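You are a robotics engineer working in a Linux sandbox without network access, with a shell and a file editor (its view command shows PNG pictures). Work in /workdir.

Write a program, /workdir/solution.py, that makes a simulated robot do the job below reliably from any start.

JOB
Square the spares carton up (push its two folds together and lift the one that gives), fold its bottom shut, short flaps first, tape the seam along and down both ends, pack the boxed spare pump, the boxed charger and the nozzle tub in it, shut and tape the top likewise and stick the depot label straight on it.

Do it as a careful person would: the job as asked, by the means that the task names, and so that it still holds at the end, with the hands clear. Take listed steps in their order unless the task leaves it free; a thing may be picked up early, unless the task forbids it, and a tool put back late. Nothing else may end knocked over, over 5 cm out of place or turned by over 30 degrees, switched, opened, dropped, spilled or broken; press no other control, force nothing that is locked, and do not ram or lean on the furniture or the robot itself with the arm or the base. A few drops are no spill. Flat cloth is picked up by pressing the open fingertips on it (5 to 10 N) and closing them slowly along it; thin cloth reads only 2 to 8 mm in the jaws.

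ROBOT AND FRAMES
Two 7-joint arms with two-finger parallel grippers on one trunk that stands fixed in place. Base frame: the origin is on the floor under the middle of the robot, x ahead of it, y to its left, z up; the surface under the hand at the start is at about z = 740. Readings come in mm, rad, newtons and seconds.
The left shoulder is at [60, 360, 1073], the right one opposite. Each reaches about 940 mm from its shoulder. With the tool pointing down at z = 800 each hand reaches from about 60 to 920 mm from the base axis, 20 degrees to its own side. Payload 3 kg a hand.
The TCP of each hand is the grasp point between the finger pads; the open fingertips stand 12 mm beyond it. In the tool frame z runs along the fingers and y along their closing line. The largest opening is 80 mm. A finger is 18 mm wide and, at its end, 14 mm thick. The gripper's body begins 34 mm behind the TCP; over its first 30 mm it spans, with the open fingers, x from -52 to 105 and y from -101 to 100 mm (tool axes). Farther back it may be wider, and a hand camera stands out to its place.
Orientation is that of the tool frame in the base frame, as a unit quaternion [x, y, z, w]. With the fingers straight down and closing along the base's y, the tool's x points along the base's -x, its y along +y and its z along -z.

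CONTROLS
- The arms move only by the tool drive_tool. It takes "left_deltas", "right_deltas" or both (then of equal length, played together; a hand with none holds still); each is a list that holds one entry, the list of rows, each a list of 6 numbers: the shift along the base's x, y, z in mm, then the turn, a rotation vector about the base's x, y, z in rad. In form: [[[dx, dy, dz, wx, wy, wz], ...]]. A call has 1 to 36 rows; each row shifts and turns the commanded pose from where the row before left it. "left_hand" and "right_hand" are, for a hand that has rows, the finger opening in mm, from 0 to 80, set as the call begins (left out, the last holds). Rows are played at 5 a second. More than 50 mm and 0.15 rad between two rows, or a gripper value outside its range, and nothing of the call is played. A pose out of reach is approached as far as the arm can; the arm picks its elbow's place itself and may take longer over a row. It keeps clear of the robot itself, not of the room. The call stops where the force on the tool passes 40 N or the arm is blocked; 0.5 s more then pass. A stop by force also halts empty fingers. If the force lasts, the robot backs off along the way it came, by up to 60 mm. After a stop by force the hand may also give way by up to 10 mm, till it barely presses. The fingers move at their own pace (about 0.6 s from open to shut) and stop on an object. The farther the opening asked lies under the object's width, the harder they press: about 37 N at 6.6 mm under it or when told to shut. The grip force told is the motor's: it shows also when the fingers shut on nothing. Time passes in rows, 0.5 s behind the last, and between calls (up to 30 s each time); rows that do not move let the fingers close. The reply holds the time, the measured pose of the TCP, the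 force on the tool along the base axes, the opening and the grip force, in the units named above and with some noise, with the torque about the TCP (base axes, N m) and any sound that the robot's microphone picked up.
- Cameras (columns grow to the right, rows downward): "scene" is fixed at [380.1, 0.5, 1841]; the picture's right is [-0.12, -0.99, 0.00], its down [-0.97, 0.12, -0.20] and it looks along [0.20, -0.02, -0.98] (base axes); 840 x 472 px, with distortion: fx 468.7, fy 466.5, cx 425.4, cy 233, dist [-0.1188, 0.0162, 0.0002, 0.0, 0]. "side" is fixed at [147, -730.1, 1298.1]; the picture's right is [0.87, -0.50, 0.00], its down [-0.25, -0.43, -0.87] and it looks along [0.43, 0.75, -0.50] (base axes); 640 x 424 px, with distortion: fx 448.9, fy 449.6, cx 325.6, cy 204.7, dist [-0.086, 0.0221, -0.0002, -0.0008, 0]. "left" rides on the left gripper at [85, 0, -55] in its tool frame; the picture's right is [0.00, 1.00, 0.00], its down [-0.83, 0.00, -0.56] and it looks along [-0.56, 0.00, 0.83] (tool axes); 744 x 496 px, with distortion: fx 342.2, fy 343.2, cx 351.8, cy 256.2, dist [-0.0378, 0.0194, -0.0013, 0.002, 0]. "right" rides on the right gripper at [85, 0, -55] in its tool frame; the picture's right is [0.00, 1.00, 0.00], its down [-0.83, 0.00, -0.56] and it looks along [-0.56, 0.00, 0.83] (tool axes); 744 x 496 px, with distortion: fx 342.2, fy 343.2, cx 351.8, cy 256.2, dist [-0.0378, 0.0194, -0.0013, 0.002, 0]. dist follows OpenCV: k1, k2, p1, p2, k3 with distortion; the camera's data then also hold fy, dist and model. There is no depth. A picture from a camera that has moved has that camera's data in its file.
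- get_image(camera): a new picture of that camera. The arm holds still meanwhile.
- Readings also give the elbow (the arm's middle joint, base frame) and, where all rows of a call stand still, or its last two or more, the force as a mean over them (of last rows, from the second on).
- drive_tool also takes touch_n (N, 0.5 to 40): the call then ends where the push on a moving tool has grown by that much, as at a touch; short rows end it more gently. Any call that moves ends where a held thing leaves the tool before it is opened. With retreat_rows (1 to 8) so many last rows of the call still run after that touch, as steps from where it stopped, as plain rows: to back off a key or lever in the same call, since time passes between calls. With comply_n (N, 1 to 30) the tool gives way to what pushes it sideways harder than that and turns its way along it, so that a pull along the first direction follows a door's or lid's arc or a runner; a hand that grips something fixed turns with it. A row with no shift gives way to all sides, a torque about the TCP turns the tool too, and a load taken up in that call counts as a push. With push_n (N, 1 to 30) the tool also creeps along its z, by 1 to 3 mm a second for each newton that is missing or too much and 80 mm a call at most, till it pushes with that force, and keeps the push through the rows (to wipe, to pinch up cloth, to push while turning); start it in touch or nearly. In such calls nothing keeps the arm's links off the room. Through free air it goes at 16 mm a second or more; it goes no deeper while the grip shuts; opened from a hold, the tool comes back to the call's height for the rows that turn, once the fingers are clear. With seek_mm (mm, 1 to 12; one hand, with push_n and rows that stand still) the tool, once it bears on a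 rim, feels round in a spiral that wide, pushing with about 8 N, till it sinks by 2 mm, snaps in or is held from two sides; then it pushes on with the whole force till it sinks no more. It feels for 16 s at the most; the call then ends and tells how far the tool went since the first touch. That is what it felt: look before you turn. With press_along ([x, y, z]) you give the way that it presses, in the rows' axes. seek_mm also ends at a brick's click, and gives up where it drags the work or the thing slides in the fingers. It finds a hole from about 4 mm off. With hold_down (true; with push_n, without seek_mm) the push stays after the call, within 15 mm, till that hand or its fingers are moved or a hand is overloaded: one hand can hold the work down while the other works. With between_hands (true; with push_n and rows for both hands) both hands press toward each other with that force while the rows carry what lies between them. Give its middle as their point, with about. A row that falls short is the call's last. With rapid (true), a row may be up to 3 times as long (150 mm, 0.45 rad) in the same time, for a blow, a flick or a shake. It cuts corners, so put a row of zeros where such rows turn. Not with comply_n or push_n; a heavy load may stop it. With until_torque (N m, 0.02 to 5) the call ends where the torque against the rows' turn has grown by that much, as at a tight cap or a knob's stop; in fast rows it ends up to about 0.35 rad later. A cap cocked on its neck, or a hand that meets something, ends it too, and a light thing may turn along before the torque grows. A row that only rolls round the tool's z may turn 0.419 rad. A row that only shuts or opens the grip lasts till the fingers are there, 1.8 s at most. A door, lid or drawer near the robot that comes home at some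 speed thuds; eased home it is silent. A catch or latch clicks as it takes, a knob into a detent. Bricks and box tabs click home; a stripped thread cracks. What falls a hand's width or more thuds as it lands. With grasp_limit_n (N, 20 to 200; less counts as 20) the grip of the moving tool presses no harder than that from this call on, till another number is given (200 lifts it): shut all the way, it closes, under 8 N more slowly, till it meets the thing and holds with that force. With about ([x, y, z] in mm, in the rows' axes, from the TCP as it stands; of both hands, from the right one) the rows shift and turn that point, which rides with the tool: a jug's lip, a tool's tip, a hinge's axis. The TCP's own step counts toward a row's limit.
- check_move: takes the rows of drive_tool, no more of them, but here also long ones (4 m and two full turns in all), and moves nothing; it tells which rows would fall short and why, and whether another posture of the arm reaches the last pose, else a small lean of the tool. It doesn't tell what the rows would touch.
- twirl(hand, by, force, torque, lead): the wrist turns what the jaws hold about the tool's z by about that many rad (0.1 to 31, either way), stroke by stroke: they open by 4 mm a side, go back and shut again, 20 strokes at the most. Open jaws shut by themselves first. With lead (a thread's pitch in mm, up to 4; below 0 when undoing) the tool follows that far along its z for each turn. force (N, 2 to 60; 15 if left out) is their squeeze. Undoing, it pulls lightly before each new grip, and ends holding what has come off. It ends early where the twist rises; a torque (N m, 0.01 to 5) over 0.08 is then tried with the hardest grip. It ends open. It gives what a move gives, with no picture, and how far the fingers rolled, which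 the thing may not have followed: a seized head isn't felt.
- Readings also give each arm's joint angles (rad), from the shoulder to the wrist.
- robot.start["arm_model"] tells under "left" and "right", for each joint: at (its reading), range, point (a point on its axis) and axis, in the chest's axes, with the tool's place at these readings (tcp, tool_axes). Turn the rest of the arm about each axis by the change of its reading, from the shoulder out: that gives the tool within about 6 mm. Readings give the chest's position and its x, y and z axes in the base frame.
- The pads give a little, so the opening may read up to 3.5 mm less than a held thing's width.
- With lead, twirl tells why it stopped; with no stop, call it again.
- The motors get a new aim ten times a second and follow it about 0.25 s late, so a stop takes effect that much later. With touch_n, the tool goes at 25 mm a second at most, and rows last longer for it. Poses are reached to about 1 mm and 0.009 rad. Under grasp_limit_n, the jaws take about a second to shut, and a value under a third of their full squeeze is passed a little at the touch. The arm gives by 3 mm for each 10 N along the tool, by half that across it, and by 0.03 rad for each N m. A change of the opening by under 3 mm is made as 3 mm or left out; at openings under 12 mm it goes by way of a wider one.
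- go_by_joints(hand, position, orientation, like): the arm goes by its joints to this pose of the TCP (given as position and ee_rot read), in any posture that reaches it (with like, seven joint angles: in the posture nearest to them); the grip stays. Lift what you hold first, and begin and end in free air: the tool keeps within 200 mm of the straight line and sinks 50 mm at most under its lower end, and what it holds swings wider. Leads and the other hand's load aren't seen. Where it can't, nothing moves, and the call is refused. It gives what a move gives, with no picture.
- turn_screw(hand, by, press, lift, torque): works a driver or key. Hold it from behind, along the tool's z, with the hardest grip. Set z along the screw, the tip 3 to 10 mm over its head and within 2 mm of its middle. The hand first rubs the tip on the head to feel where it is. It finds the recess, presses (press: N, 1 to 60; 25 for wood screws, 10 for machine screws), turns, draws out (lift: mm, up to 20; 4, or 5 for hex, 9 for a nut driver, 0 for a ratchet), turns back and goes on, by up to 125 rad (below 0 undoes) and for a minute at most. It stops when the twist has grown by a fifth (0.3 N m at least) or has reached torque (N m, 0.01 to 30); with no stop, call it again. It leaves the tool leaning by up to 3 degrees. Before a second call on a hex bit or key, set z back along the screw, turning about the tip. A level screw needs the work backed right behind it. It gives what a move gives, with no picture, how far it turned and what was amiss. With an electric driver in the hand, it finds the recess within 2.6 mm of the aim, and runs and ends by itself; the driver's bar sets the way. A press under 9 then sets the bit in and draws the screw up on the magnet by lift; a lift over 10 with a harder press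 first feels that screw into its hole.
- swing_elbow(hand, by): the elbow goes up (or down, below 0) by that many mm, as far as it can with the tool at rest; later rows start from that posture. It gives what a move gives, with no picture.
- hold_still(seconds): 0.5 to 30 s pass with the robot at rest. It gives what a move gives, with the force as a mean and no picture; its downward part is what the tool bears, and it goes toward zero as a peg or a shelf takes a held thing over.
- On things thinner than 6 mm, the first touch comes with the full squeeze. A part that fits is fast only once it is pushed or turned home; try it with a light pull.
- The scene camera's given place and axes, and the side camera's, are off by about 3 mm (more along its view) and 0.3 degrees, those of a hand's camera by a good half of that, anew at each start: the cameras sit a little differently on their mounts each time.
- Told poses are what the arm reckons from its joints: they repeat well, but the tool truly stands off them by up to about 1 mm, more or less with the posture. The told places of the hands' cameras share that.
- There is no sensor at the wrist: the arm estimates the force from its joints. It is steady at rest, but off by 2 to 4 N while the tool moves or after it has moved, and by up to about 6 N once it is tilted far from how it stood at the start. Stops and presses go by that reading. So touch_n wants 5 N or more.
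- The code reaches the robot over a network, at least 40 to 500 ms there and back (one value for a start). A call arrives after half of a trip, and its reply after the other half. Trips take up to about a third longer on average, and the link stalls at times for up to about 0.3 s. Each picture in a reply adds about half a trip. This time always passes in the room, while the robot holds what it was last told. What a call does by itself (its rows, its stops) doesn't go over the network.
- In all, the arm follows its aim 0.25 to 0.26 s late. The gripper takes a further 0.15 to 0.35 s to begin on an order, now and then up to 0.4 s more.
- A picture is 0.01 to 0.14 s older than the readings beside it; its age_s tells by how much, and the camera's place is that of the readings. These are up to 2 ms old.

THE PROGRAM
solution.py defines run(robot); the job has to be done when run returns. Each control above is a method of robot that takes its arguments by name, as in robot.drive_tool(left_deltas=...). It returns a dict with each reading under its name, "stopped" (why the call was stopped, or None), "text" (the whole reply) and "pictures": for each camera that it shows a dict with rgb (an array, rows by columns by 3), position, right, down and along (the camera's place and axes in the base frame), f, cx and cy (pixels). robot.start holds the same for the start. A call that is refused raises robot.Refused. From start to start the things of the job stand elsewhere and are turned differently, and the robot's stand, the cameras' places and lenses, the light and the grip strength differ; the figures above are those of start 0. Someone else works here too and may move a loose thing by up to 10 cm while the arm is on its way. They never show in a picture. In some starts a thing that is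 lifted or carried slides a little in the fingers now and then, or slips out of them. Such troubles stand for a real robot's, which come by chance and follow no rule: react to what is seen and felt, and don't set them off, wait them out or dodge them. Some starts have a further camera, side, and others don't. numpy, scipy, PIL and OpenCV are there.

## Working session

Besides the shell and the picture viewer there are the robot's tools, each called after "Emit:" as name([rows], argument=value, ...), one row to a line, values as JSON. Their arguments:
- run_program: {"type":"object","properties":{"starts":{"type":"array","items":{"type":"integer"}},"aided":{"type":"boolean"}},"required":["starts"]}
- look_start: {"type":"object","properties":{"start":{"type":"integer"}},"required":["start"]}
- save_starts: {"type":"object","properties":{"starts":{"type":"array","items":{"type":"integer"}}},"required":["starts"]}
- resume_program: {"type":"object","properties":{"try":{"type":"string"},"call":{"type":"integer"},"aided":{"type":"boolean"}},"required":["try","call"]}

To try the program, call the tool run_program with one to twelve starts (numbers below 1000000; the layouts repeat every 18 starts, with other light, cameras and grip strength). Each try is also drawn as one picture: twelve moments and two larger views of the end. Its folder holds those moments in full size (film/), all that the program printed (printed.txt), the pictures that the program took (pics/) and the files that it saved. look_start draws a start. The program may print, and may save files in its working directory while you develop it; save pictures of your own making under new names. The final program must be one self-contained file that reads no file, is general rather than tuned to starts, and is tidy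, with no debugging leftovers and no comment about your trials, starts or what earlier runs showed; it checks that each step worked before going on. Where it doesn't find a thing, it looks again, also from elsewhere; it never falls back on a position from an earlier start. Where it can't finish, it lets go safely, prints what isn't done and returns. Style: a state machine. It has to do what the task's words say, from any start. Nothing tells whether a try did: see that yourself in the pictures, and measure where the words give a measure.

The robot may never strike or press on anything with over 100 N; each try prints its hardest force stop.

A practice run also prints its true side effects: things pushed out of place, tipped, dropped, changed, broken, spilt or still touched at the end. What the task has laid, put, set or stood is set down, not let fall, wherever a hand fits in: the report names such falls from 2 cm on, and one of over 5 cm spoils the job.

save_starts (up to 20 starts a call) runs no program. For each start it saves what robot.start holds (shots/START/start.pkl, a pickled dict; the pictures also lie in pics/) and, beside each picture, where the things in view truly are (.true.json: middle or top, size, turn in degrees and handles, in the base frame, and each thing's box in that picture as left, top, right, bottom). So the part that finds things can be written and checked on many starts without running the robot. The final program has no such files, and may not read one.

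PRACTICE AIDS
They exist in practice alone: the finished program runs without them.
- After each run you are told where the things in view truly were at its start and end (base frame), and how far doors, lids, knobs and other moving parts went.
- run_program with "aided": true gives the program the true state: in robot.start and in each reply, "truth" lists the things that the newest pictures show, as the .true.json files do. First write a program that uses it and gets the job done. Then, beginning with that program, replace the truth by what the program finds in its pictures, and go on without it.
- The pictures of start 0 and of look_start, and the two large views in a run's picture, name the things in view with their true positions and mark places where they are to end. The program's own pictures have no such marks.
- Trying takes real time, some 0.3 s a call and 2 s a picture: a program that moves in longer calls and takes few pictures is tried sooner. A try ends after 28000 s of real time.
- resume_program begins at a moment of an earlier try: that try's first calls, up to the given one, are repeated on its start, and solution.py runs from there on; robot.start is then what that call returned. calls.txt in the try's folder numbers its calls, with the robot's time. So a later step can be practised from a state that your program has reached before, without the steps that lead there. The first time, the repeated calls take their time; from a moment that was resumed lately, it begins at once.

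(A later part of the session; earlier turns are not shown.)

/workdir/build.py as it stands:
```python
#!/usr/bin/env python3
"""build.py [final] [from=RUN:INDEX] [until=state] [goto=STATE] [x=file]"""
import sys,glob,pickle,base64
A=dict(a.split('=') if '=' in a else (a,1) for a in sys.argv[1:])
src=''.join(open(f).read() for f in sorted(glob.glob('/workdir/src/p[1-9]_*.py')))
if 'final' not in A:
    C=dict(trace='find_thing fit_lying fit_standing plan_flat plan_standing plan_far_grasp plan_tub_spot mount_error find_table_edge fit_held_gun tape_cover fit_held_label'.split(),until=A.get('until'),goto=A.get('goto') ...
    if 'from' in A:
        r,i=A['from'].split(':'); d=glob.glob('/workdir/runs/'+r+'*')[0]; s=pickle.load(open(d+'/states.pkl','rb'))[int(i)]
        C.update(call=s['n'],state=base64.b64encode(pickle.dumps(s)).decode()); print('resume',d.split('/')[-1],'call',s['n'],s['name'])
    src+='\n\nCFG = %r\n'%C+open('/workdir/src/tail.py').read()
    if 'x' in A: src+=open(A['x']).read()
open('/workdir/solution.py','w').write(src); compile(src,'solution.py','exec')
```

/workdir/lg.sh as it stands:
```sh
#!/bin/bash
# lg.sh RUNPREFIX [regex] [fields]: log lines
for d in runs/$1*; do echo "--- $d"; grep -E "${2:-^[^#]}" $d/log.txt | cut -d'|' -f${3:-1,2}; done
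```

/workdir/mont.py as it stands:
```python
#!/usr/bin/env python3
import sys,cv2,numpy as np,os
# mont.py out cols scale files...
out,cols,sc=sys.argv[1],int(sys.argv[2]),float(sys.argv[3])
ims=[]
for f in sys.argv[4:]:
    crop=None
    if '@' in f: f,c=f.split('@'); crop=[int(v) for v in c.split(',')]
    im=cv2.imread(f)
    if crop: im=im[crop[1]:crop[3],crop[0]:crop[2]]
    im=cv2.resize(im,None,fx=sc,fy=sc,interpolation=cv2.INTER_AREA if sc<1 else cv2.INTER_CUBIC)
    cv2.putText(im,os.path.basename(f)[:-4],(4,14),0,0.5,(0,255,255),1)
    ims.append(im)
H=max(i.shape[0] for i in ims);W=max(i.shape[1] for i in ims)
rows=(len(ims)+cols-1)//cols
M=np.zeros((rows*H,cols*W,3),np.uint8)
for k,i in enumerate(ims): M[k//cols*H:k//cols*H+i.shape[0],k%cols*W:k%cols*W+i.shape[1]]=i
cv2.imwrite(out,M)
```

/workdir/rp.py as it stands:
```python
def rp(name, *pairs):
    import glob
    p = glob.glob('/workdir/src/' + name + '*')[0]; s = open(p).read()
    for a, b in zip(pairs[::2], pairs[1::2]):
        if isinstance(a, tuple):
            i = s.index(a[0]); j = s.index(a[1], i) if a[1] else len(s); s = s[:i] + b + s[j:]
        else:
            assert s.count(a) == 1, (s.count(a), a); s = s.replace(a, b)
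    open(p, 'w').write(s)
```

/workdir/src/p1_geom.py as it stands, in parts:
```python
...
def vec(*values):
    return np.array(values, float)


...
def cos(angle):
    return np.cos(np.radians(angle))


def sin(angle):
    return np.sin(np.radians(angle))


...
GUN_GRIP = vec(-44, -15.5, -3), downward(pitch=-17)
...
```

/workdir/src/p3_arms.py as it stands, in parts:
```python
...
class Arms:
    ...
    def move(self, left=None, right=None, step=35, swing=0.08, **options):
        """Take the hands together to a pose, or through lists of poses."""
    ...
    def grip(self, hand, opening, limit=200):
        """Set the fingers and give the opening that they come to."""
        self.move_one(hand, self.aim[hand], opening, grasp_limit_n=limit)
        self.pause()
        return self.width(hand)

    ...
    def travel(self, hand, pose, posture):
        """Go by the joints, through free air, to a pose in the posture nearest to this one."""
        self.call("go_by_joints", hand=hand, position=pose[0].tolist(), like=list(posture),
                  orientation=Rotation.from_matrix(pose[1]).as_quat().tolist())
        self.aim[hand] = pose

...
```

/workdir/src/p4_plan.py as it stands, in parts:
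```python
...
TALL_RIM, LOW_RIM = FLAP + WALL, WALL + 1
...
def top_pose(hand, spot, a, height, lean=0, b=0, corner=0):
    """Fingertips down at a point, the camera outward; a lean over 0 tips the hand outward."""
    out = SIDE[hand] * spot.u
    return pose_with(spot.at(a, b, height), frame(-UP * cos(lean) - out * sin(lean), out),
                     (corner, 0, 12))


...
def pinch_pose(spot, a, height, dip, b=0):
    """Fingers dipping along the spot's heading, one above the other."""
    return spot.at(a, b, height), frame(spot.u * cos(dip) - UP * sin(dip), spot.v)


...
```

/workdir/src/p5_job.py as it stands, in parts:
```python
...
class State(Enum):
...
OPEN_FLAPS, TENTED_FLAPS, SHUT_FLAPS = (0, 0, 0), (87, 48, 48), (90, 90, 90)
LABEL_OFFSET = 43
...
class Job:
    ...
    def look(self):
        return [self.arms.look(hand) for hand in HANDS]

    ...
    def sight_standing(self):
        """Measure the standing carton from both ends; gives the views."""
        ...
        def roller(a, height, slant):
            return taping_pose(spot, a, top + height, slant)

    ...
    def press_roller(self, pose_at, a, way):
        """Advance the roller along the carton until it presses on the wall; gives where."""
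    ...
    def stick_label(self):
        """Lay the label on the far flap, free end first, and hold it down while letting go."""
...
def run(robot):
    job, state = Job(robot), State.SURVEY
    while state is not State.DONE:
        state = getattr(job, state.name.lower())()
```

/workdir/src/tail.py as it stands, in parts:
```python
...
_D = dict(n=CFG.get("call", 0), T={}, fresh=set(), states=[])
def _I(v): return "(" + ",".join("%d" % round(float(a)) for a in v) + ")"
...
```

```bash
cd /workdir && ./lg.sh 059 '.' 1,3 | grep -v press_roller | sed 's/| q \[[^]]*\]//' | cut -c1-200; grep heard runs/059*/log.txt | grep press | cut -c1-120
```

```text
--- runs/059_start32
== 0 take_gun call 250 grip 0.0
#251 578s approach:5 L(441,53,1037) f(1,2,1) w80.0 R(550,-630,1066) f(0,-2,2) w79.6  [-2.13, 0.66, 1.72, 2.19, -0.63, 0.89, -0.28] 
#252 580s approach:5 L(441,53,1037) f(0,2,2) w80.0 R(550,-631,885) f(-1,0,2) w79.6  [-1.74, 0.7, 1.14, 2.27, -0.9, 0.51, -0.16] 
  > find_thing gun S(593.6,-607.1,10.9) ('(591,-606,769)', 10.0) 0.1s
#254 582s take_gun:9 L(442,53,1037) f(0,2,0) w80.0 R(554,-631,816) f(-1,-2,1) w49.6  [-1.56, 0.8, 0.92, 2.22, -1.05, 0.4, -0.08] 
#255 584s take_gun:10 L(441,53,1037) f(0,2,0) w80.0 R(554,-631,766) f(-2,-1,5) w49.6  [-1.44, 0.87, 0.77, 2.16, -1.15, 0.33, -0.01] 
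#256 586s take_gun:11 L(442,53,1037) f(-1,2,0) w80.0 R(554,-631,766) f(-2,-2,1) w22.0  [-1.45, 0.87, 0.78, 2.15, -1.16, 0.34, -0.01] 
#257 587s take_gun:11 L(442,53,1037) f(-1,2,0) w80.0 R(554,-631,766) f(-1,-2,2) w22.0  [-1.45, 0.87, 0.78, 2.15, -1.16, 0.34, -0.01] 
#258 588s take_gun:13 L(442,53,1037) f(-1,2,0) w80.0 R(553,-631,786) f(0,0,-3) w22.0  [-1.49, 0.84, 0.83, 2.18, -1.11, 0.36, -0.04] 
#259 596s take_gun:14 L(442,53,1037) f(0,1,1) w80.0 R(603,-527,1113) f(0,-4,-4) w22.0  [-2.11, 0.58, 1.96, 2.35, -1.61, 0.81, -1.14] 
#260 601s take_gun:14 L(442,53,1037) f(1,2,0) w80.0 R(640,-427,1073) f(1,-1,-3) w22.0  [-1.67, 1.1, 1.49, 2.12, -2.68, -0.04, -1.57] 
== 1 tape call 260 grip 20.9
#263 605s tape:11 L(470,-17,1028) f(0,1,1) w80.0 R(641,-427,1073) f(1,-1,-3) w22.0  [-1.67, 1.1, 1.49, 2.12, -2.68, -0.04, -1.58] 
#264 607s tape:12 L(506,-104,928) f(2,1,1) w80.0 R(641,-427,1073) f(1,-1,-3) w22.0  [-1.67, 1.1, 1.49, 2.12, -2.68, -0.04, -1.58] 
#265 609s tape:13 L(507,-105,858) f(0,4,16) w78.4 R(640,-426,1074) f(2,-1,-3) w22.0  [-1.67, 1.1, 1.49, 2.12, -2.68, -0.04, -1.58] 
#266 612s tape:14 L(507,-105,858) f(0,4,16) w78.4 R(643,-434,932) f(2,0,-2) w22.0  [-1.59, 1.52, 1.21, 2.03, -2.45, -0.13, -1.84] 
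#279 629s tape:18 L(507,-105,858) f(0,5,16) w78.4 R(634,-410,958) f(2,-2,-4) w24.0 heard: rip, snap, rip  [-1.63, 1.52, 1.27, 2.13, -2.45, -0.04, -1.82] 
#280 634s tape:19 L(507,-105,858) f(0,4,16) w78.4 R(616,-366,1009) f(2,-2,-2) w24.0  [-1.68, 1.46, 1.42, 2.31, -2.58, 0.18, -1.85] 
#281 638s tape:20 L(507,-105,858) f(0,4,16) w78.4 R(594,-314,1038) f(2,-5,-2) w24.0 heard: rip, rip  [-1.68, 1.39, 1.54, 2.47, -2.67, 0.41, -1.87] 
#282 641s tape:22 L(507,-105,857) f(1,4,15) w78.4 R(567,-247,1042) f(2,-4,9) w30.0  [-1.61, 1.4, 1.59, 2.6, -2.72, 0.61, -1.8] 
#283 646s tape:23 L(372,224,1108) f(1,-1,-1) w80.0 R(568,-247,1042) f(2,-3,10) w30.0  [-1.61, 1.4, 1.59, 2.6, -2.71, 0.61, -1.8] 
#284 654s tape:24 L(372,224,1108) f(1,0,0) w80.0 R(446,48,975) f(2,-3,0) w22.0 heard: rip, rip, rip, rip  [-0.37, 0.9, 1.42, 2.53, -2.52, 1.74, -1.98] 
#285 655s tape:24 L(372,224,1108) f(1,0,2) w80.0 R(442,60,963) f(0,-3,-1) w22.0  [-0.27, 0.89, 1.35, 2.5, -2.51, 1.77, -2.02] 
#286 662s tape:28 L(545,-190,879) f(2,0,1) w80.0 R(442,60,963) f(0,-2,-1) w22.0  [-0.27, 0.89, 1.35, 2.5, -2.51, 1.77, -2.02] 
#287 664s tape:29 L(545,-190,857) f(-4,7,16) w79.6 R(442,60,963) f(0,-2,-1) w22.0  [-0.27, 0.89, 1.35, 2.5, -2.51, 1.77, -2.02] 
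#288 667s tape:30 L(545,-190,857) f(-4,7,17) w79.6 R(432,84,946) f(0,-3,-2) w22.0  [-0.17, 0.95, 1.3, 2.44, -2.52, 1.81, -1.97] 
#300 684s tape:32 L(545,-190,857) f(-3,6,16) w79.6 R(440,63,906) f(-1,2,-1) w24.0 heard: rip, snap, rip  [-0.12, 0.9, 1.17, 2.46, -2.54, 1.77, -1.85] 
#301 687s tape:34 L(545,-190,857) f(-3,8,17) w79.6 R(456,23,945) f(1,-2,-3) w24.0 heard: snap  [-0.46, 0.86, 1.37, 2.58, -2.57, 1.58, -1.66] 
#302 690s tape:37 L(545,-190,857) f(-3,6,16) w79.6 R(418,117,924) f(1,-2,-4) w24.0  [-0.02, 0.94, 1.21, 2.35, -2.48, 1.78, -1.81] 
#303 698s tape:39 L(349,292,1109) f(1,1,1) w80.0 R(418,117,925) f(0,-2,-4) w24.0  [-0.02, 0.94, 1.21, 2.35, -2.48, 1.78, -1.81] 
#304 702s tape:40 L(349,292,1108) f(1,0,2) w80.0 R(498,-80,1114) f(1,-2,-3) w22.0  [-1.2, 1.27, 1.9, 2.69, -2.47, 1.18, -1.81] 
== 2 return_gun call 304 grip 20.7
#305 710s return_gun:2 L(350,292,1108) f(1,1,0) w80.0 R(601,-527,1113) f(0,-4,-4) w22.0  [-1.74, 1.4, 1.95, 2.41, -2.04, 1.56, -1.3] 
#306 717s return_gun:2 L(349,292,1108) f(-1,1,0) w80.0 R(548,-630,795) f(-1,-2,-4) w22.0  [-1.88, 1.41, 1.27, 2.17, -1.64, 0.94, 0.1] 
#307 719s return_gun:4 L(349,292,1108) f(-1,1,1) w80.0 R(547,-631,766) f(1,-1,-2) w22.0  [-1.86, 1.43, 1.21, 2.15, -1.69, 0.9, 0.13] 
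#308 720s return_gun:5 L(349,292,1108) f(-1,1,1) w80.0 R(547,-631,767) f(0,-1,2) w50.0  [-1.86, 1.43, 1.21, 2.15, -1.69, 0.9, 0.13] 
#309 721s return_gun:5 L(349,292,1108) f(-1,1,1) w80.0 R(547,-631,767) f(0,-1,1) w50.0  [-1.86, 1.43, 1.21, 2.15, -1.69, 0.9, 0.13] 
#310 724s return_gun:7 L(349,292,1108) f(-1,1,0) w80.0 R(547,-630,1067) f(-1,-1,1) w50.0  [-2.0, 1.22, 1.82, 2.14, -1.15, 1.28, 0.02] 
== 3 check_tape call 310 grip 0.1
#311 729s sight_standing:3 L(442,54,1004) f(1,1,1) w80.0 R(547,-630,1066) f(-2,0,0) w50.0  [-1.99, 1.22, 1.82, 2.14, -1.15, 1.28, 0.02] 
#312 732s sight_standing:3 L(442,54,1004) f(0,2,1) w80.0 R(637,-426,1004) f(0,1,2) w50.0  [-0.74, 0.77, 0.47, 1.42, 0.62, 1.88, 0.86] 
#313 734s sight_standing:4 L(442,54,1004) f(0,2,1) w80.0 R(637,-426,1004) f(0,1,3) w80.0  [-0.74, 0.77, 0.47, 1.42, 0.62, 1.88, 0.86] 
  > fit_standing carton S(538.1,-185.9,-68.1) [86.2 87.9 90. ] ('(619,-153,792)', -68.0) 0.2s
== 4 take_label call 315 grip 0.0
#316 738s hover:2 L(649,86,1009) f(0,-1,0) w80.0 R(637,-426,1004) f(0,0,3) w80.0  [-0.74, 0.77, 0.47, 1.42, 0.62, 1.88, 0.86] 
#317 740s hover:3 L(679,85,910) f(0,-1,1) w80.0 R(637,-426,1004) f(0,0,3) w80.0  [-0.74, 0.77, 0.47, 1.42, 0.62, 1.88, 0.86] 
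  > find_thing label S(690.1,84.8,0.0) ('(690,85,815)', -90.0) 0.9s
#319 746s take_label:11 L(604,85,863) f(1,0,2) w50.0 R(637,-426,1004) f(1,1,3) w80.0  [-0.74, 0.77, 0.47, 1.42, 0.62, 1.88, 0.86] 
#320 749s take_label:12 L(639,85,823) f(0,0,1) w50.0 R(637,-426,1004) f(0,1,2) w80.0  [-0.74, 0.77, 0.47, 1.42, 0.62, 1.88, 0.86] 
#321 751s take_label:13 L(639,85,823) f(0,0,1) w14.0 R(637,-426,1004) f(0,1,3) w80.0  [-0.74, 0.77, 0.47, 1.42, 0.62, 1.88, 0.86] 
#322 752s take_label:13 L(639,85,822) f(0,0,1) w14.0 R(637,-426,1004) f(0,1,2) w80.0  [-0.74, 0.77, 0.47, 1.42, 0.62, 1.88, 0.86] 
#323 753s take_label:14 L(640,85,829) f(0,2,14) w4.4 R(637,-426,1004) f(0,1,2) w80.0  [-0.74, 0.77, 0.47, 1.42, 0.62, 1.88, 0.86] 
#324 754s take_label:14 L(640,85,830) f(0,3,15) w4.4 R(637,-426,1004) f(0,1,2) w80.0  [-0.74, 0.77, 0.47, 1.42, 0.62, 1.88, 0.86] 
#325 757s take_label:15 L(624,85,882) f(0,1,0) w0.4 R(637,-426,1004) f(0,1,2) w80.0  [-0.74, 0.77, 0.47, 1.42, 0.62, 1.88, 0.86] 
#326 760s take_label:16 L(623,85,1012) f(0,-1,1) w0.4 R(637,-426,1004) f(1,0,2) w80.0  [-0.74, 0.77, 0.47, 1.42, 0.62, 1.88, 0.86] 
== 5 stick_label call 328 grip 0.1
#329 765s stick_label:10 L(574,-158,1014) f(1,1,0) w0.4 R(637,-426,1004) f(0,2,5) w80.0  [-0.74, 0.77, 0.47, 1.42, 0.62, 1.88, 0.86] 
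#332 768s stick_label:12 L(573,-158,943) f(0,1,1) w0.4 R(637,-426,1004) f(0,1,4) w80.0  [-0.74, 0.77, 0.47, 1.42, 0.62, 1.88, 0.86] 
#335 773s stick_label:14 L(559,-125,872) f(2,-1,6) w0.4 R(637,-426,1004) f(2,1,2) w80.0  [-0.74, 0.77, 0.47, 1.42, 0.62, 1.88, 0.86] 
#338 782s stick_label:17 L(560,-126,872) f(2,0,6) w0.4 R(622,-293,982) f(1,0,2) w30.4  [-0.96, 0.6, 1.11, 1.88, -0.13, 1.23, -1.5] 
#339 784s stick_label:17 L(559,-126,871) f(2,-1,6) w0.4 R(592,-205,880) f(0,0,1) w30.4  [-0.86, 0.69, 1.06, 2.14, -0.25, 0.76, -1.63] 
#340 786s stick_label:18 L(559,-126,871) f(2,-1,5) w0.4 R(592,-206,860) f(-5,-1,19) w30.0  [-0.82, 0.72, 1.02, 2.14, -0.28, 0.72, -1.63] 
#343 788s stick_label:20 L(559,-126,871) f(0,2,1) w10.4 R(592,-206,860) f(-5,-1,19) w30.0  [-0.82, 0.72, 1.02, 2.14, -0.28, 0.72, -1.63] 
#344 789s stick_label:20 L(560,-126,871) f(0,2,1) w10.4 R(592,-206,860) f(-5,-1,19) w30.0  [-0.82, 0.72, 1.02, 2.14, -0.28, 0.72, -1.63] 
#345 792s stick_label:21 L(546,-91,876) f(1,0,2) w10.4 R(592,-206,860) f(-5,-2,19) w30.0  [-0.82, 0.72, 1.02, 2.14, -0.28, 0.72, -1.63] 
#348 794s stick_label:23 L(484,62,994) f(-1,2,-1) w10.4 R(592,-206,860) f(-5,-2,19) w30.0  [-0.82, 0.72, 1.02, 2.14, -0.28, 0.72, -1.63] 
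== 6 check_label call 350 grip 0.1
#351 800s check_label:6 L(485,62,993) f(-1,1,-2) w10.4 R(552,-108,875) f(1,0,2) w30.4  [-0.69, 0.67, 1.06, 2.21, -0.25, 0.62, -1.47] 
#352 802s check_label:8 L(484,62,993) f(0,1,-1) w10.4 R(596,-217,875) f(1,0,2) w0.0  [-0.86, 0.7, 1.05, 2.13, -0.26, 0.76, -1.66] 
#353 808s check_label:9 L(485,62,993) f(1,1,0) w10.4 R(551,-109,875) f(1,0,1) w0.0  [-0.69, 0.67, 1.06, 2.22, -0.25, 0.62, -1.47] 
#354 809s check_label:8 L(484,62,993) f(0,2,0) w10.4 R(595,-217,875) f(0,-1,2) w45.6  [-0.87, 0.7, 1.05, 2.14, -0.25, 0.76, -1.66] 
#355 816s check_label:9 L(485,62,993) f(0,2,0) w10.4 R(551,-110,875) f(0,0,2) w45.6  [-0.7, 0.67, 1.07, 2.22, -0.24, 0.62, -1.48] 
#356 817s check_label:10 L(485,62,993) f(0,1,0) w10.4 R(568,-152,967) f(0,-1,1) w79.6  [-0.67, 0.28, 1.09, 2.18, -0.33, 0.86, -1.33] 
#273 621s press_roller:7 L(507,-105,858) f(0,4,16) w78.4 R(638,-423,931) f(2,-4,-2) w22.0 heard: rip | C(619,-153,792) y
#278 627s press_roller:7 L(507,-105,858) f(0,4,16) w78.4 R(634,-411,931) f(2,-6,-2) w24.0 heard: rip | C(619,-153,792) y
#294 674s press_roller:7 L(545,-190,857) f(-3,6,16) w79.6 R(435,75,948) f(-2,2,-3) w22.0 heard: rip | C(619,-153,792) y-
#297 678s press_roller:7 L(545,-190,857) f(-3,6,16) w79.6 R(437,68,948) f(0,2,-3) w23.2 heard: rip | C(619,-153,792) y-6
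```

View /workdir/runs/059_start32/film.png

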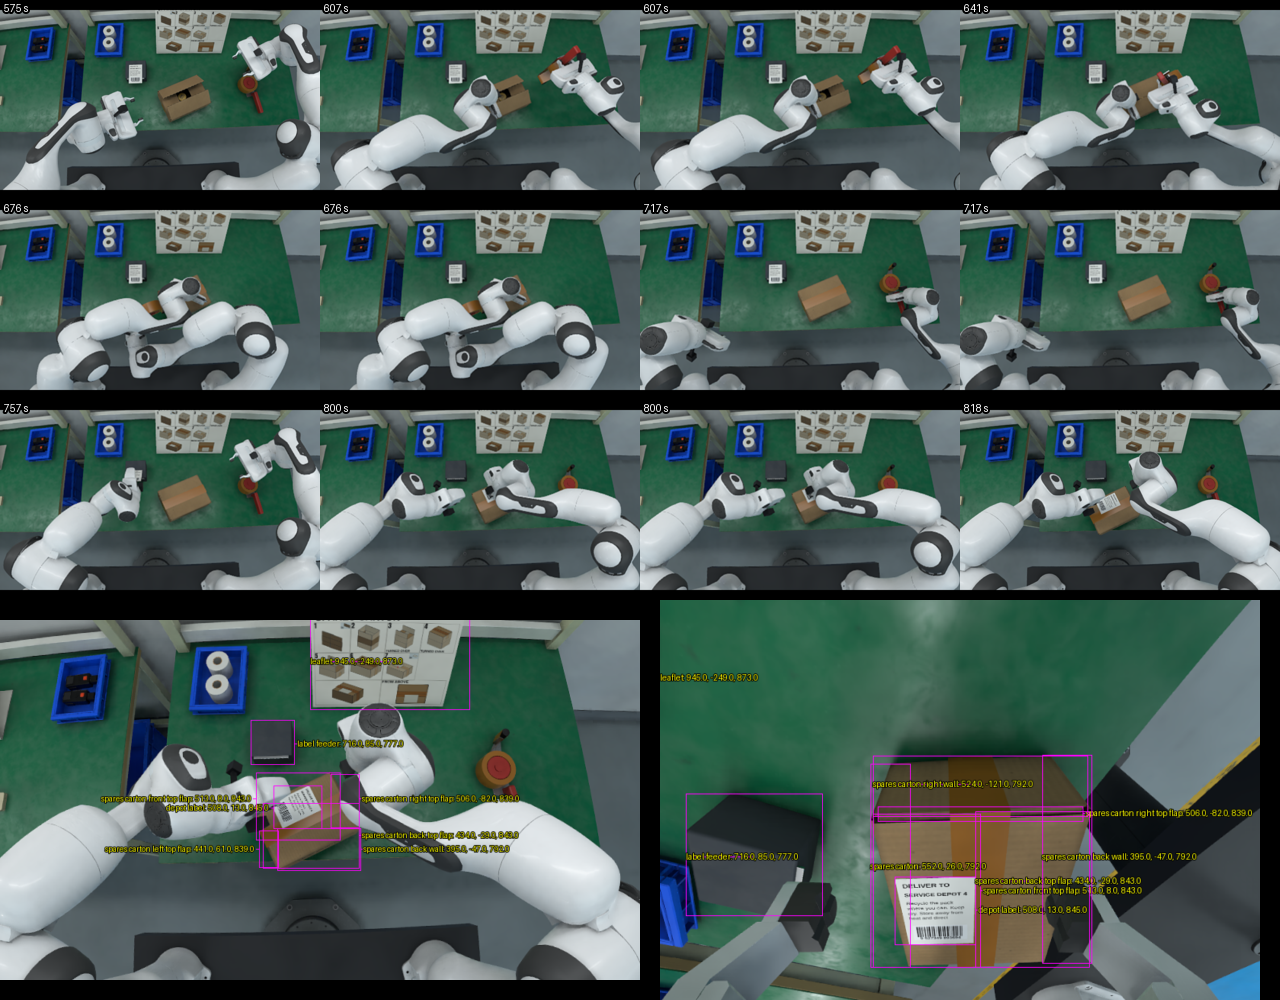

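```bash
cd /workdir && ls runs/059_start32/pics/*.png | tail -24 | xargs -n1 basename | tr '\n' ' '
```

```text
300_right.png 303_right.png 311_left.png 312_right.png 368_left.png 369_right.png 372_left.png 382_left.png 383_right.png 385_left.png 386_right.png 388_left.png 389_right.png 391_left.png 392_right.png 396_left.png 397_right.png 401_left.png 402_right.png 404_left.png 405_right.png 413_left.png 414_right.png 
```

```bash
cd /workdir && P=runs/059_start32/pics; ./mont.py tmp/m.png 3 0.62 $P/311_left.png $P/368_left.png $P/369_right.png $P/385_left.png $P/386_right.png $P/389_right.png $P/392_right.png $P/397_right.png $P/405_right.png
```

```text
(no output)
```

View /workdir/tmp/m.png

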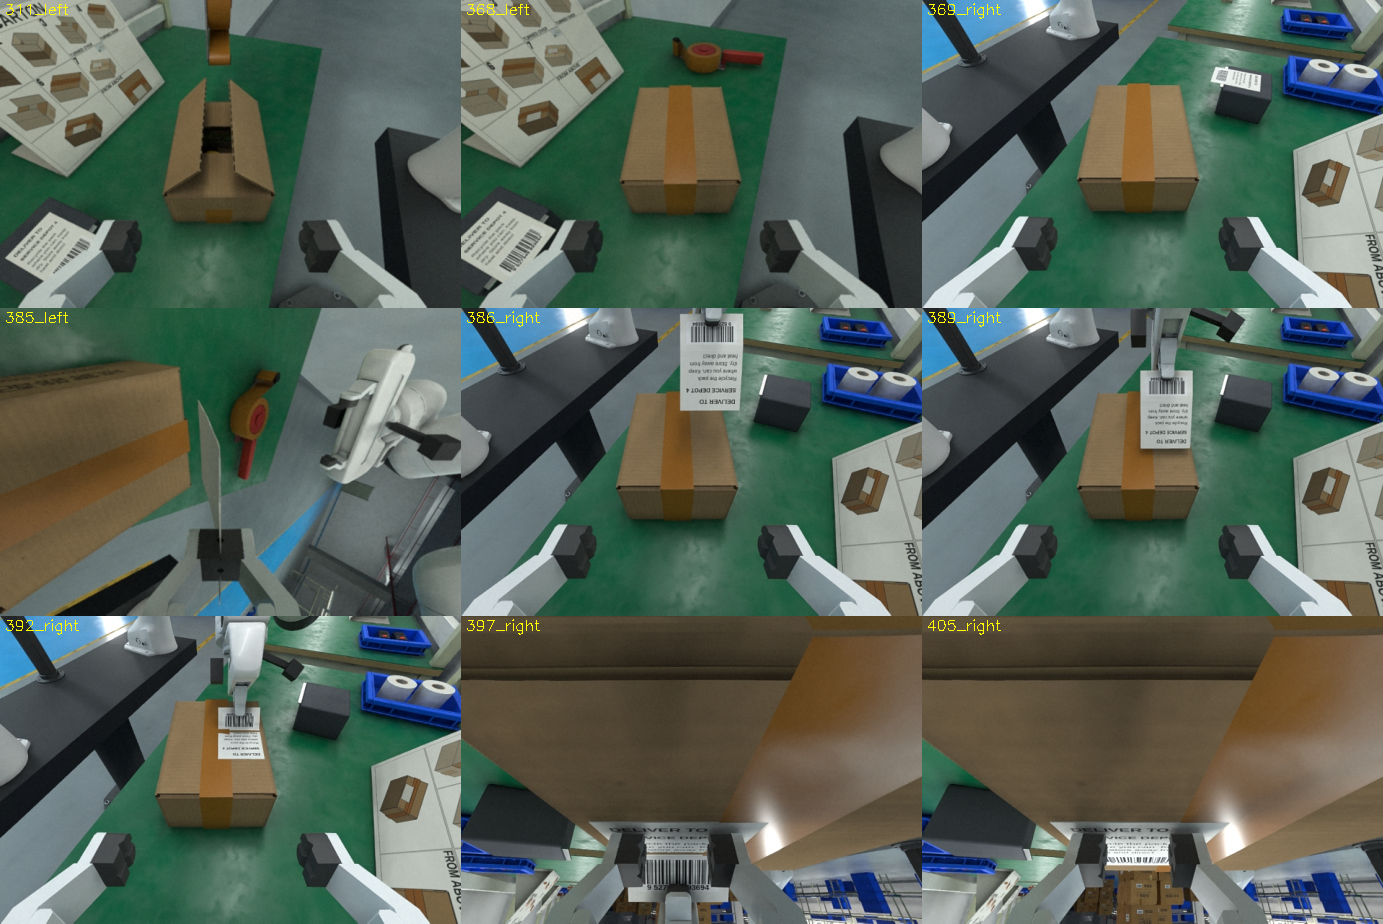

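```bash
cd /workdir && P=runs/059_start32/pics; ./mont.py tmp/m.png 3 3.2 $P/311_left.png@280,270,420,370 $P/368_left.png@280,260,420,360 $P/369_right.png@280,260,420,360 $P/414_right.png@330,180,470,290 $P/368_left.png@40,140,180,240 $P/368_left.png@120,60,260,170
```

```text
(no output)
```

View /workdir/tmp/m.png

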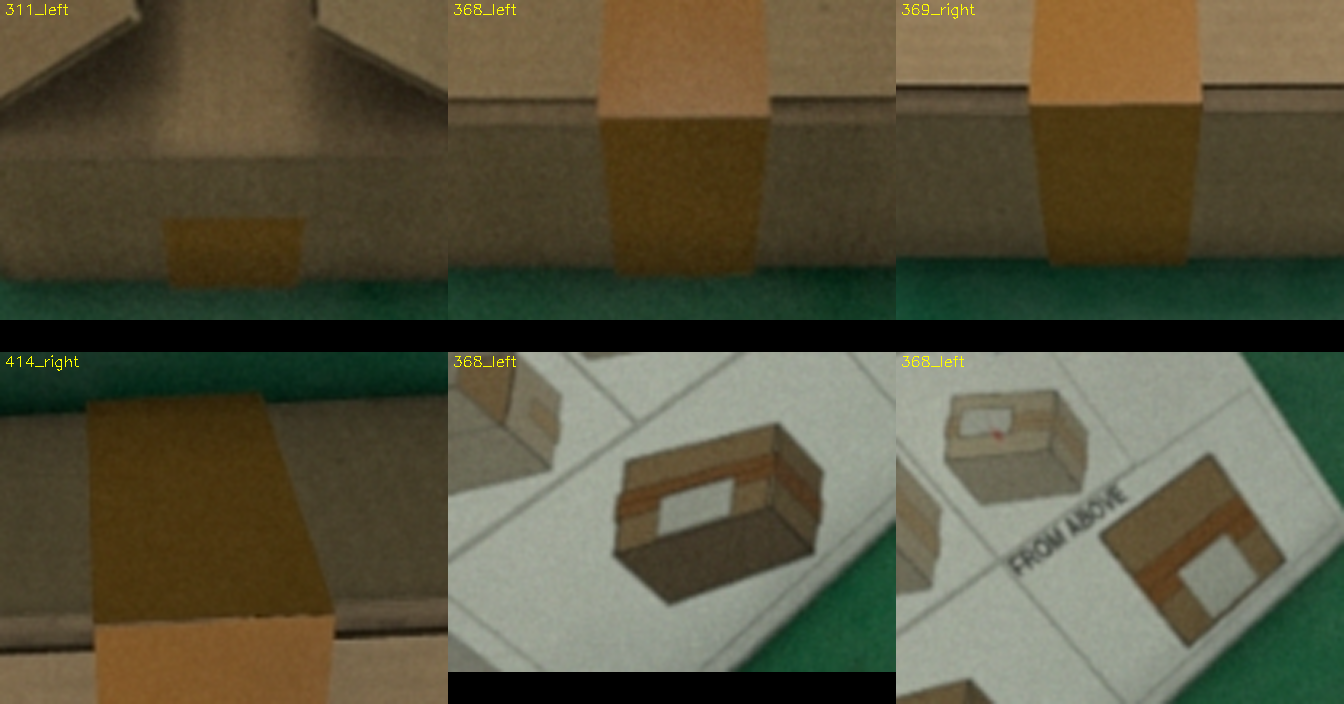

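```bash
cd /workdir && cp src/p5_job.py tmp/p5_bak.py && python3 - <<'E'
from rp import rp
rp('p5','''        arms.move(right=roller(wall, -25, 212), step=4)
''','''        for h in range(-49, -24, 3): arms.move(right=roller(wall, h, 212), step=4)
''','''        arms.move(right=roller(wall, -58, 118), step=3)
''','''        for h in range(-19, -59, -3): arms.move(right=roller(wall, h, 118), step=4)
''')
E
./build.py from=059:1 until=return_gun; cp tmp/p5_bak.py src/p5_job.py
```

```text
resume 059_start32 call 260 tape
```

Emit:
resume_program(try="059_start32", call=260, aided=true)

```text
start 32: the program ran to its end; ended at 706 s after 63 calls; force stops 0; side effects: sc gun is still touched; picture: runs/060_start32/film.png
truly, at the start (base frame, mm): spares carton middle [560.0, -165.0, 742.0], turned -90.0 degrees; boxed spare pump middle [515.0, 214.0, 763.0], turned 6.0 degrees; spares carton inside top [515.0, -165.0, 828.0], turned -90.0 degrees; boxed charger middle [455.0, 34.0, 759.0], turned 98.0 degrees; nozzle tub middle [796.0, -187.0, 759.0], turned -113.0 degrees; depot label middle [690.0, 85.0, 815.0], turned -90.0 degrees; spares carton back bottom flap middle [466.0, -335.0, 752.0], turned to 0.0 degrees (shut 90.0, open 0.0); spares carton back wall middle [560.0, -335.0, 752.0], turned to 178.0 degrees (shut 90.0, open 0.0); spares carton right bottom flap middle [470.0, -370.0, 745.0], turned to -0.0 degrees (shut 90.0, open 0.0); spares carton right wall middle [560.0, -370.0, 745.0], turned to 2.0 degrees (shut 90.0, open 0.0); spares carton back top flap middle [654.0, -335.0, 752.0], turned to 0.0 degrees (shut 90.0, open 0.0); spares carton right top flap middle [650.0, -370.0, 745.0], turned to -0.0 degrees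 (shut 90.0, open 0.0); spares carton front bottom flap middle [466.0, -165.0, 742.0], turned to 0.0 degrees (shut 90.0, open 0.0); spares carton left bottom flap middle [470.0, -130.0, 749.0], turned to 0.0 degrees (shut 90.0, open 0.0); spares carton left wall middle [560.0, -130.0, 749.0], turned to 2.0 degrees (shut 90.0, open 0.0); label feeder middle [716.0, 85.0, 777.0], turned -90.0 degrees
truly, at the end (base frame, mm): spares carton middle [619.0, -153.0, 792.0], turned -68.0 degrees; boxed spare pump middle [588.0, -264.0, 770.0], turned 19.0 degrees; nozzle tub middle [554.0, -181.0, 762.0], turned -33.0 degrees; depot label middle [690.0, 85.0, 815.0], turned -90.0 degrees; red tape gun middle [430.0, 76.0, 912.0], turned -71.0 degrees; spares carton front top flap middle [579.0, -169.0, 843.0], turned to 90.2 degrees (shut 90.0, open 0.0); spares carton back top flap middle [498.0, -202.0, 843.0], turned to 90.1 degrees (shut 90.0, open 0.0); spares carton right top flap middle [568.0, -259.0, 839.0], turned to 89.9 degrees (shut 90.0, open 0.0); spares carton left top flap middle [509.0, -113.0, 839.0], turned to 89.9 degrees (shut 90.0, open 0.0); spares carton back wall middle [458.0, -218.0, 792.0], turned to 90.2 degrees (shut 90.0, open 0.0); spares carton right wall middle [584.0, -299.0, 792.0], turned to 89.8 degrees (shut 90.0, open 0.0); spares carton left wall middle [493.0, -73.0, 792.0], turned to 89.8 degrees (shut 90.0, open 0.0); spares carton right bottom flap middle [568.0, -259.0, 745.0], turned to 89.7 degrees (shut 90.0, open 0.0); label feeder middle [716.0, 85.0, 777.0], turned -90.0 degrees; leaflet middle [945.0, -249.0, 873.0], turned -91.0 degrees
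truly, parts that move: spares carton back bottom flap turns from 90 (shut) to 0 (open) degrees: 0 at the start, 0 to 0 on the way, 0 at the end; spares carton back wall turns from 90 (shut) to 0 (open) degrees: 178 at the start, 90.2 to 178 on the way, 90.2 at the end; spares carton right bottom flap turns from 90 (shut) to 0 (open) degrees: -0 at the start, -0 to 89.7 on the way, 89.7 at the end; spares carton right wall turns from 90 (shut) to 0 (open) degrees: 2 at the start, 2 to 89.8 on the way, 89.8 at the end; spares carton back top flap turns from 90 (shut) to 0 (open) degrees: 0 at the start, 0 to 90.1 on the way, 90.1 at the end; spares carton right top flap turns from 90 (shut) to 0 (open) degrees: -0 at the start, -0 to 90 on the way, 89.9 at the end; spares carton front bottom flap turns from 90 (shut) to 0 (open) degrees: 0 at the start, 0 to 90 on the way, 90 at the end; spares carton left bottom flap turns from 90 (shut) to 0 (open) degrees: 0 at the start, 0 to 89.7 on the way, 89.7 at the end
```

```bash
cd /workdir && ./lg.sh 060 'tape:(18|32|34)|heard' 1,4 | sed 's/L([^)]*) f([^)]*) w[0-9.]*//; s/label.*//' | cut -c1-150
```

```text
--- runs/060_start32
#273 621s press_roller:7  R(638,-422,931) f(3,-3,-3) w22.0 heard: rip | pump(588,-264,770) y19 t0 charger(524,-94,766) y-160 t0 tub(554,-181,762) y-33
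#278 627s press_roller:7  R(634,-411,931) f(3,-5,-3) w23.6 heard: rip | pump(588,-264,770) y19 t0 charger(524,-94,766) y-160 t0 tub(554,-181,762) y-33
#280 629s tape:18  R(634,-408,934) f(4,-4,-3) w24.0 heard: rip | pump(588,-264,770) y19 t0 charger(524,-93,766) y-160 t0 tub(554,-181,762) y-33 t0 
#281 630s tape:18  R(633,-408,936) f(3,-4,-4) w24.0 | pump(588,-264,770) y19 t0 charger(524,-93,766) y-160 t0 tub(554,-181,762) y-33 t0 
#282 631s tape:18  R(633,-408,940) f(3,-5,-3) w24.0 | pump(588,-264,770) y19 t0 charger(524,-93,766) y-160 t0 tub(554,-181,762) y-33 t0 
#283 632s tape:18  R(633,-408,943) f(3,-4,-3) w24.0 | pump(588,-264,770) y19 t0 charger(524,-93,766) y-160 t0 tub(554,-181,762) y-33 t0 
#284 633s tape:18  R(633,-408,946) f(3,-4,-3) w24.0 | pump(588,-264,770) y19 t0 charger(524,-93,766) y-160 t0 tub(554,-181,762) y-33 t0 
#285 634s tape:18  R(633,-408,948) f(3,-3,-3) w24.0 heard: snap, rip | pump(588,-264,770) y19 t0 charger(524,-93,766) y-160 t0 tub(554,-181,762) y-33 
#286 635s tape:18  R(633,-408,952) f(3,-3,-3) w24.0 | pump(588,-264,770) y19 t0 charger(524,-93,766) y-160 t0 tub(554,-181,762) y-33 t0 
#287 636s tape:18  R(633,-408,955) f(2,-3,-3) w24.0 | pump(588,-264,770) y19 t0 charger(524,-93,766) y-160 t0 tub(554,-181,762) y-33 t0 
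#288 636s tape:18  R(633,-408,958) f(2,-4,-3) w24.0 | pump(588,-264,770) y19 t0 charger(524,-93,766) y-160 t0 tub(554,-181,762) y-33 t0 
#289 641s tape:19  R(615,-364,1009) f(2,-2,-4) w24.0 heard: rip | pump(588,-264,770) y19 t0 charger(524,-93,766) y-160 t0 tub(554,-181,762) y-33 t0 
#290 646s tape:20  R(594,-314,1038) f(1,-4,1) w24.0 heard: rip, rip | pump(588,-264,770) y19 t0 charger(524,-93,766) y-160 t0 tub(554,-181,762) y-33 t
#293 661s tape:24  R(447,48,975) f(1,-2,2) w22.0 heard: rip, rip, rip, rip, rip | pump(588,-264,770) y19 t0 charger(524,-93,766) y-160 t0 tub(554,-181
#303 682s press_roller:7  R(435,75,948) f(0,1,-3) w22.0 heard: rip | pump(588,-264,770) y19 t0 charger(524,-94,766) y-160 t0 tub(554,-181,762) y-33 t0
#306 686s press_roller:7  R(437,68,948) f(0,3,-2) w23.2 heard: rip | pump(588,-264,770) y19 t0 charger(524,-94,766) y-160 t0 tub(554,-181,762) y-33 t0
#307 687s tape:32  R(438,68,945) f(-2,4,-2) w23.2 | pump(588,-264,770) y19 t0 charger(524,-94,766) y-160 t0 tub(554,-181,762) y-33 t0 
#308 688s tape:32  R(438,68,942) f(-1,2,-3) w23.2 | pump(588,-264,770) y19 t0 charger(524,-94,766) y-160 t0 tub(554,-181,762) y-33 t0 
#309 688s tape:32  R(438,68,939) f(0,3,-3) w23.2 | pump(588,-264,770) y19 t0 charger(524,-94,766) y-160 t0 tub(554,-181,762) y-33 t0 
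#310 689s tape:32  R(438,68,936) f(-1,3,-2) w23.2 | pump(588,-264,770) y19 t0 charger(524,-94,766) y-160 t0 tub(554,-181,762) y-33 t0 
#311 690s tape:32  R(438,68,933) f(0,3,-2) w23.2 | pump(588,-264,770) y19 t0 charger(524,-94,766) y-160 t0 tub(554,-181,762) y-33 t0 
#312 691s tape:32  R(438,68,929) f(0,2,-2) w23.2 heard: rip | pump(588,-264,770) y19 t0 charger(524,-94,766) y-160 t0 tub(554,-181,762) y-33 t0 
#313 692s tape:32  R(438,68,927) f(0,1,-2) w23.2 | pump(588,-264,770) y19 t0 charger(524,-94,766) y-160 t0 tub(554,-181,762) y-33 t0 
#314 693s tape:32  R(438,68,923) f(-1,2,-2) w23.2 | pump(588,-264,770) y19 t0 charger(524,-94,766) y-160 t0 tub(554,-181,762) y-33 t0 
#315 694s tape:32  R(438,68,921) f(-1,1,-2) w23.2 | pump(588,-264,770) y19 t0 charger(524,-94,766) y-160 t0 tub(554,-181,762) y-33 t0 
#316 694s tape:32  R(438,68,918) f(0,1,-3) w23.2 | pump(588,-264,770) y19 t0 charger(524,-94,766) y-160 t0 tub(554,-181,762) y-33 t0 
#317 695s tape:32  R(438,68,914) f(-1,2,-2) w23.2 heard: snap, rip | pump(588,-264,770) y19 t0 charger(524,-94,766) y-160 t0 tub(554,-181,762) y-33 t0
#318 696s tape:32  R(438,68,912) f(-1,2,-2) w23.2 | pump(588,-264,770) y19 t0 charger(524,-94,766) y-160 t0 tub(554,-181,762) y-33 t0 
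#319 697s tape:32  R(438,68,909) f(-1,2,-2) w23.2 | pump(588,-264,770) y19 t0 charger(524,-94,766) y-160 t0 tub(554,-181,762) y-33 t0 
#320 698s tape:32  R(438,68,906) f(0,1,-3) w23.2 heard: rip | pump(588,-264,770) y19 t0 charger(524,-94,766) y-160 t0 tub(554,-181,762) y-33 t0 
#321 700s tape:34  R(454,28,944) f(0,-2,-3) w23.2 | pump(588,-264,770) y19 t0 charger(524,-94,766) y-160 t0 tub(554,-181,762) y-33 t0 
```

```bash
cd /workdir && python3 - <<'E'
from rp import rp
rp('p5','''        arms, spot, top = self.arms, self.carton, self.rim + 3

        def roller(''','''        arms, spot, top = self.arms, self.carton, self.rim + 3
        tail = 56 if self.rim == TALL_RIM else 46

        def roller(''',
'''        self.look()
        arms.travel("left", holding''','''        arms.travel("left", holding''',
('''        arms.move(right=[roller(190, 0, 185)''','''        arms.move(right=roller(wall, -6, 195)'''),
'''        arms.move(right=[roller(190, 0, 185), roller(160, -tail, 212), roller(142, -tail, 212)],
                  step=20, swing=0.06)
        wall = self.press_roller(lambda a: roller(a, sag(a) - tail, 212), 142, -1)
        arms.move(right=roller(wall, -22, 212), step=4)
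''',
'''        def holding(a, height, lean):''','''        def sag(a):
            """Pressed on an end wall, the gun turns in the fingers and its roller sinks."""
            return max(128 - abs(a), 0)

        def holding(a, height, lean):''',
('''        arms.move(right=roller(wall, -58, 118)''','''        self.flaps = SHUT_FLAPS'''),
'''        arms.move(right=roller(wall, sag(wall) - tail - 2, 118), step=3)
        arms.heard = ""
        for slant in range(136, 157, 4):
            arms.move(right=roller(wall - 2, sag(wall) - tail - 2, slant), swing=0.05)
            if "snap" in arms.heard:
                break
        arms.move(right=roller(-195, -tail, 125), step=10)
''',
('''    def stick_label(''','''def run('''),'''    def stick_label(self):
        """Lay the label on the far flap, free end first, and hold it down while letting go."""
        arms, spot, top = self.arms, self.carton, self.rim + 3

        def laying(a, height, dip):
            return pinch_pose(spot, a, top + height, dip, LABEL_OFFSET)

        def dabbing(a, height):
            return top_pose("right", spot, a, top + height, 25, LABEL_OFFSET, corner=9)

        arms.move(left=[laying(-7, 170, 40), laying(-7, 110, 40)], step=25)
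        arms.look("right")
        arms.move(left=[laying(63 - 111 * cos(slope), 111 * sin(slope), 40) for slope in (51, 40, 30)]
                  + [laying(-41, 35, 45), laying(-44, 28, 48)], step=5, swing=0.04)
        arms.move(right=[dabbing(120, 120), dabbing(42, 20)], right_hand=30)
        arms.move(right=dabbing(42, -5), step=4)
        arms.grip("left", 10)
        arms.move(left=[laying(-54, 29, 50), laying(-80, 35, 52)], step=4)
        arms.move(left=laying(-250, 150, 52))
        arms.move(right=[dabbing(a, height) for a in (42, 20, 0, -25, -48)
                         for height in (10, -5, -5, 10)], step=6)
        arms.move(right=dabbing(120, 150))
        return State.CHECK_LABEL

    def check_label(self):
        self.sight_standing()
        return State.DONE


''','''        self.look()
        return State.STICK_LABEL''','''        return State.STICK_LABEL''')
rp('tail','''            o += [l for l in''','''            if "red tape gun" in _D["fresh"] and 15 < r["right_gripper_width"] < 36:
                o.append("g" + _I((vec(*_D["T"]["red tape gun"]["centre"]) - r["right_position"]) @ Rotation.from_quat(r["right_ee_rot"]).as_matrix() @ GUN_GRIP[1].T + GUN_GRIP[0]))
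            o += [l for l in''')
E
./build.py
```

```text
(no output)
```

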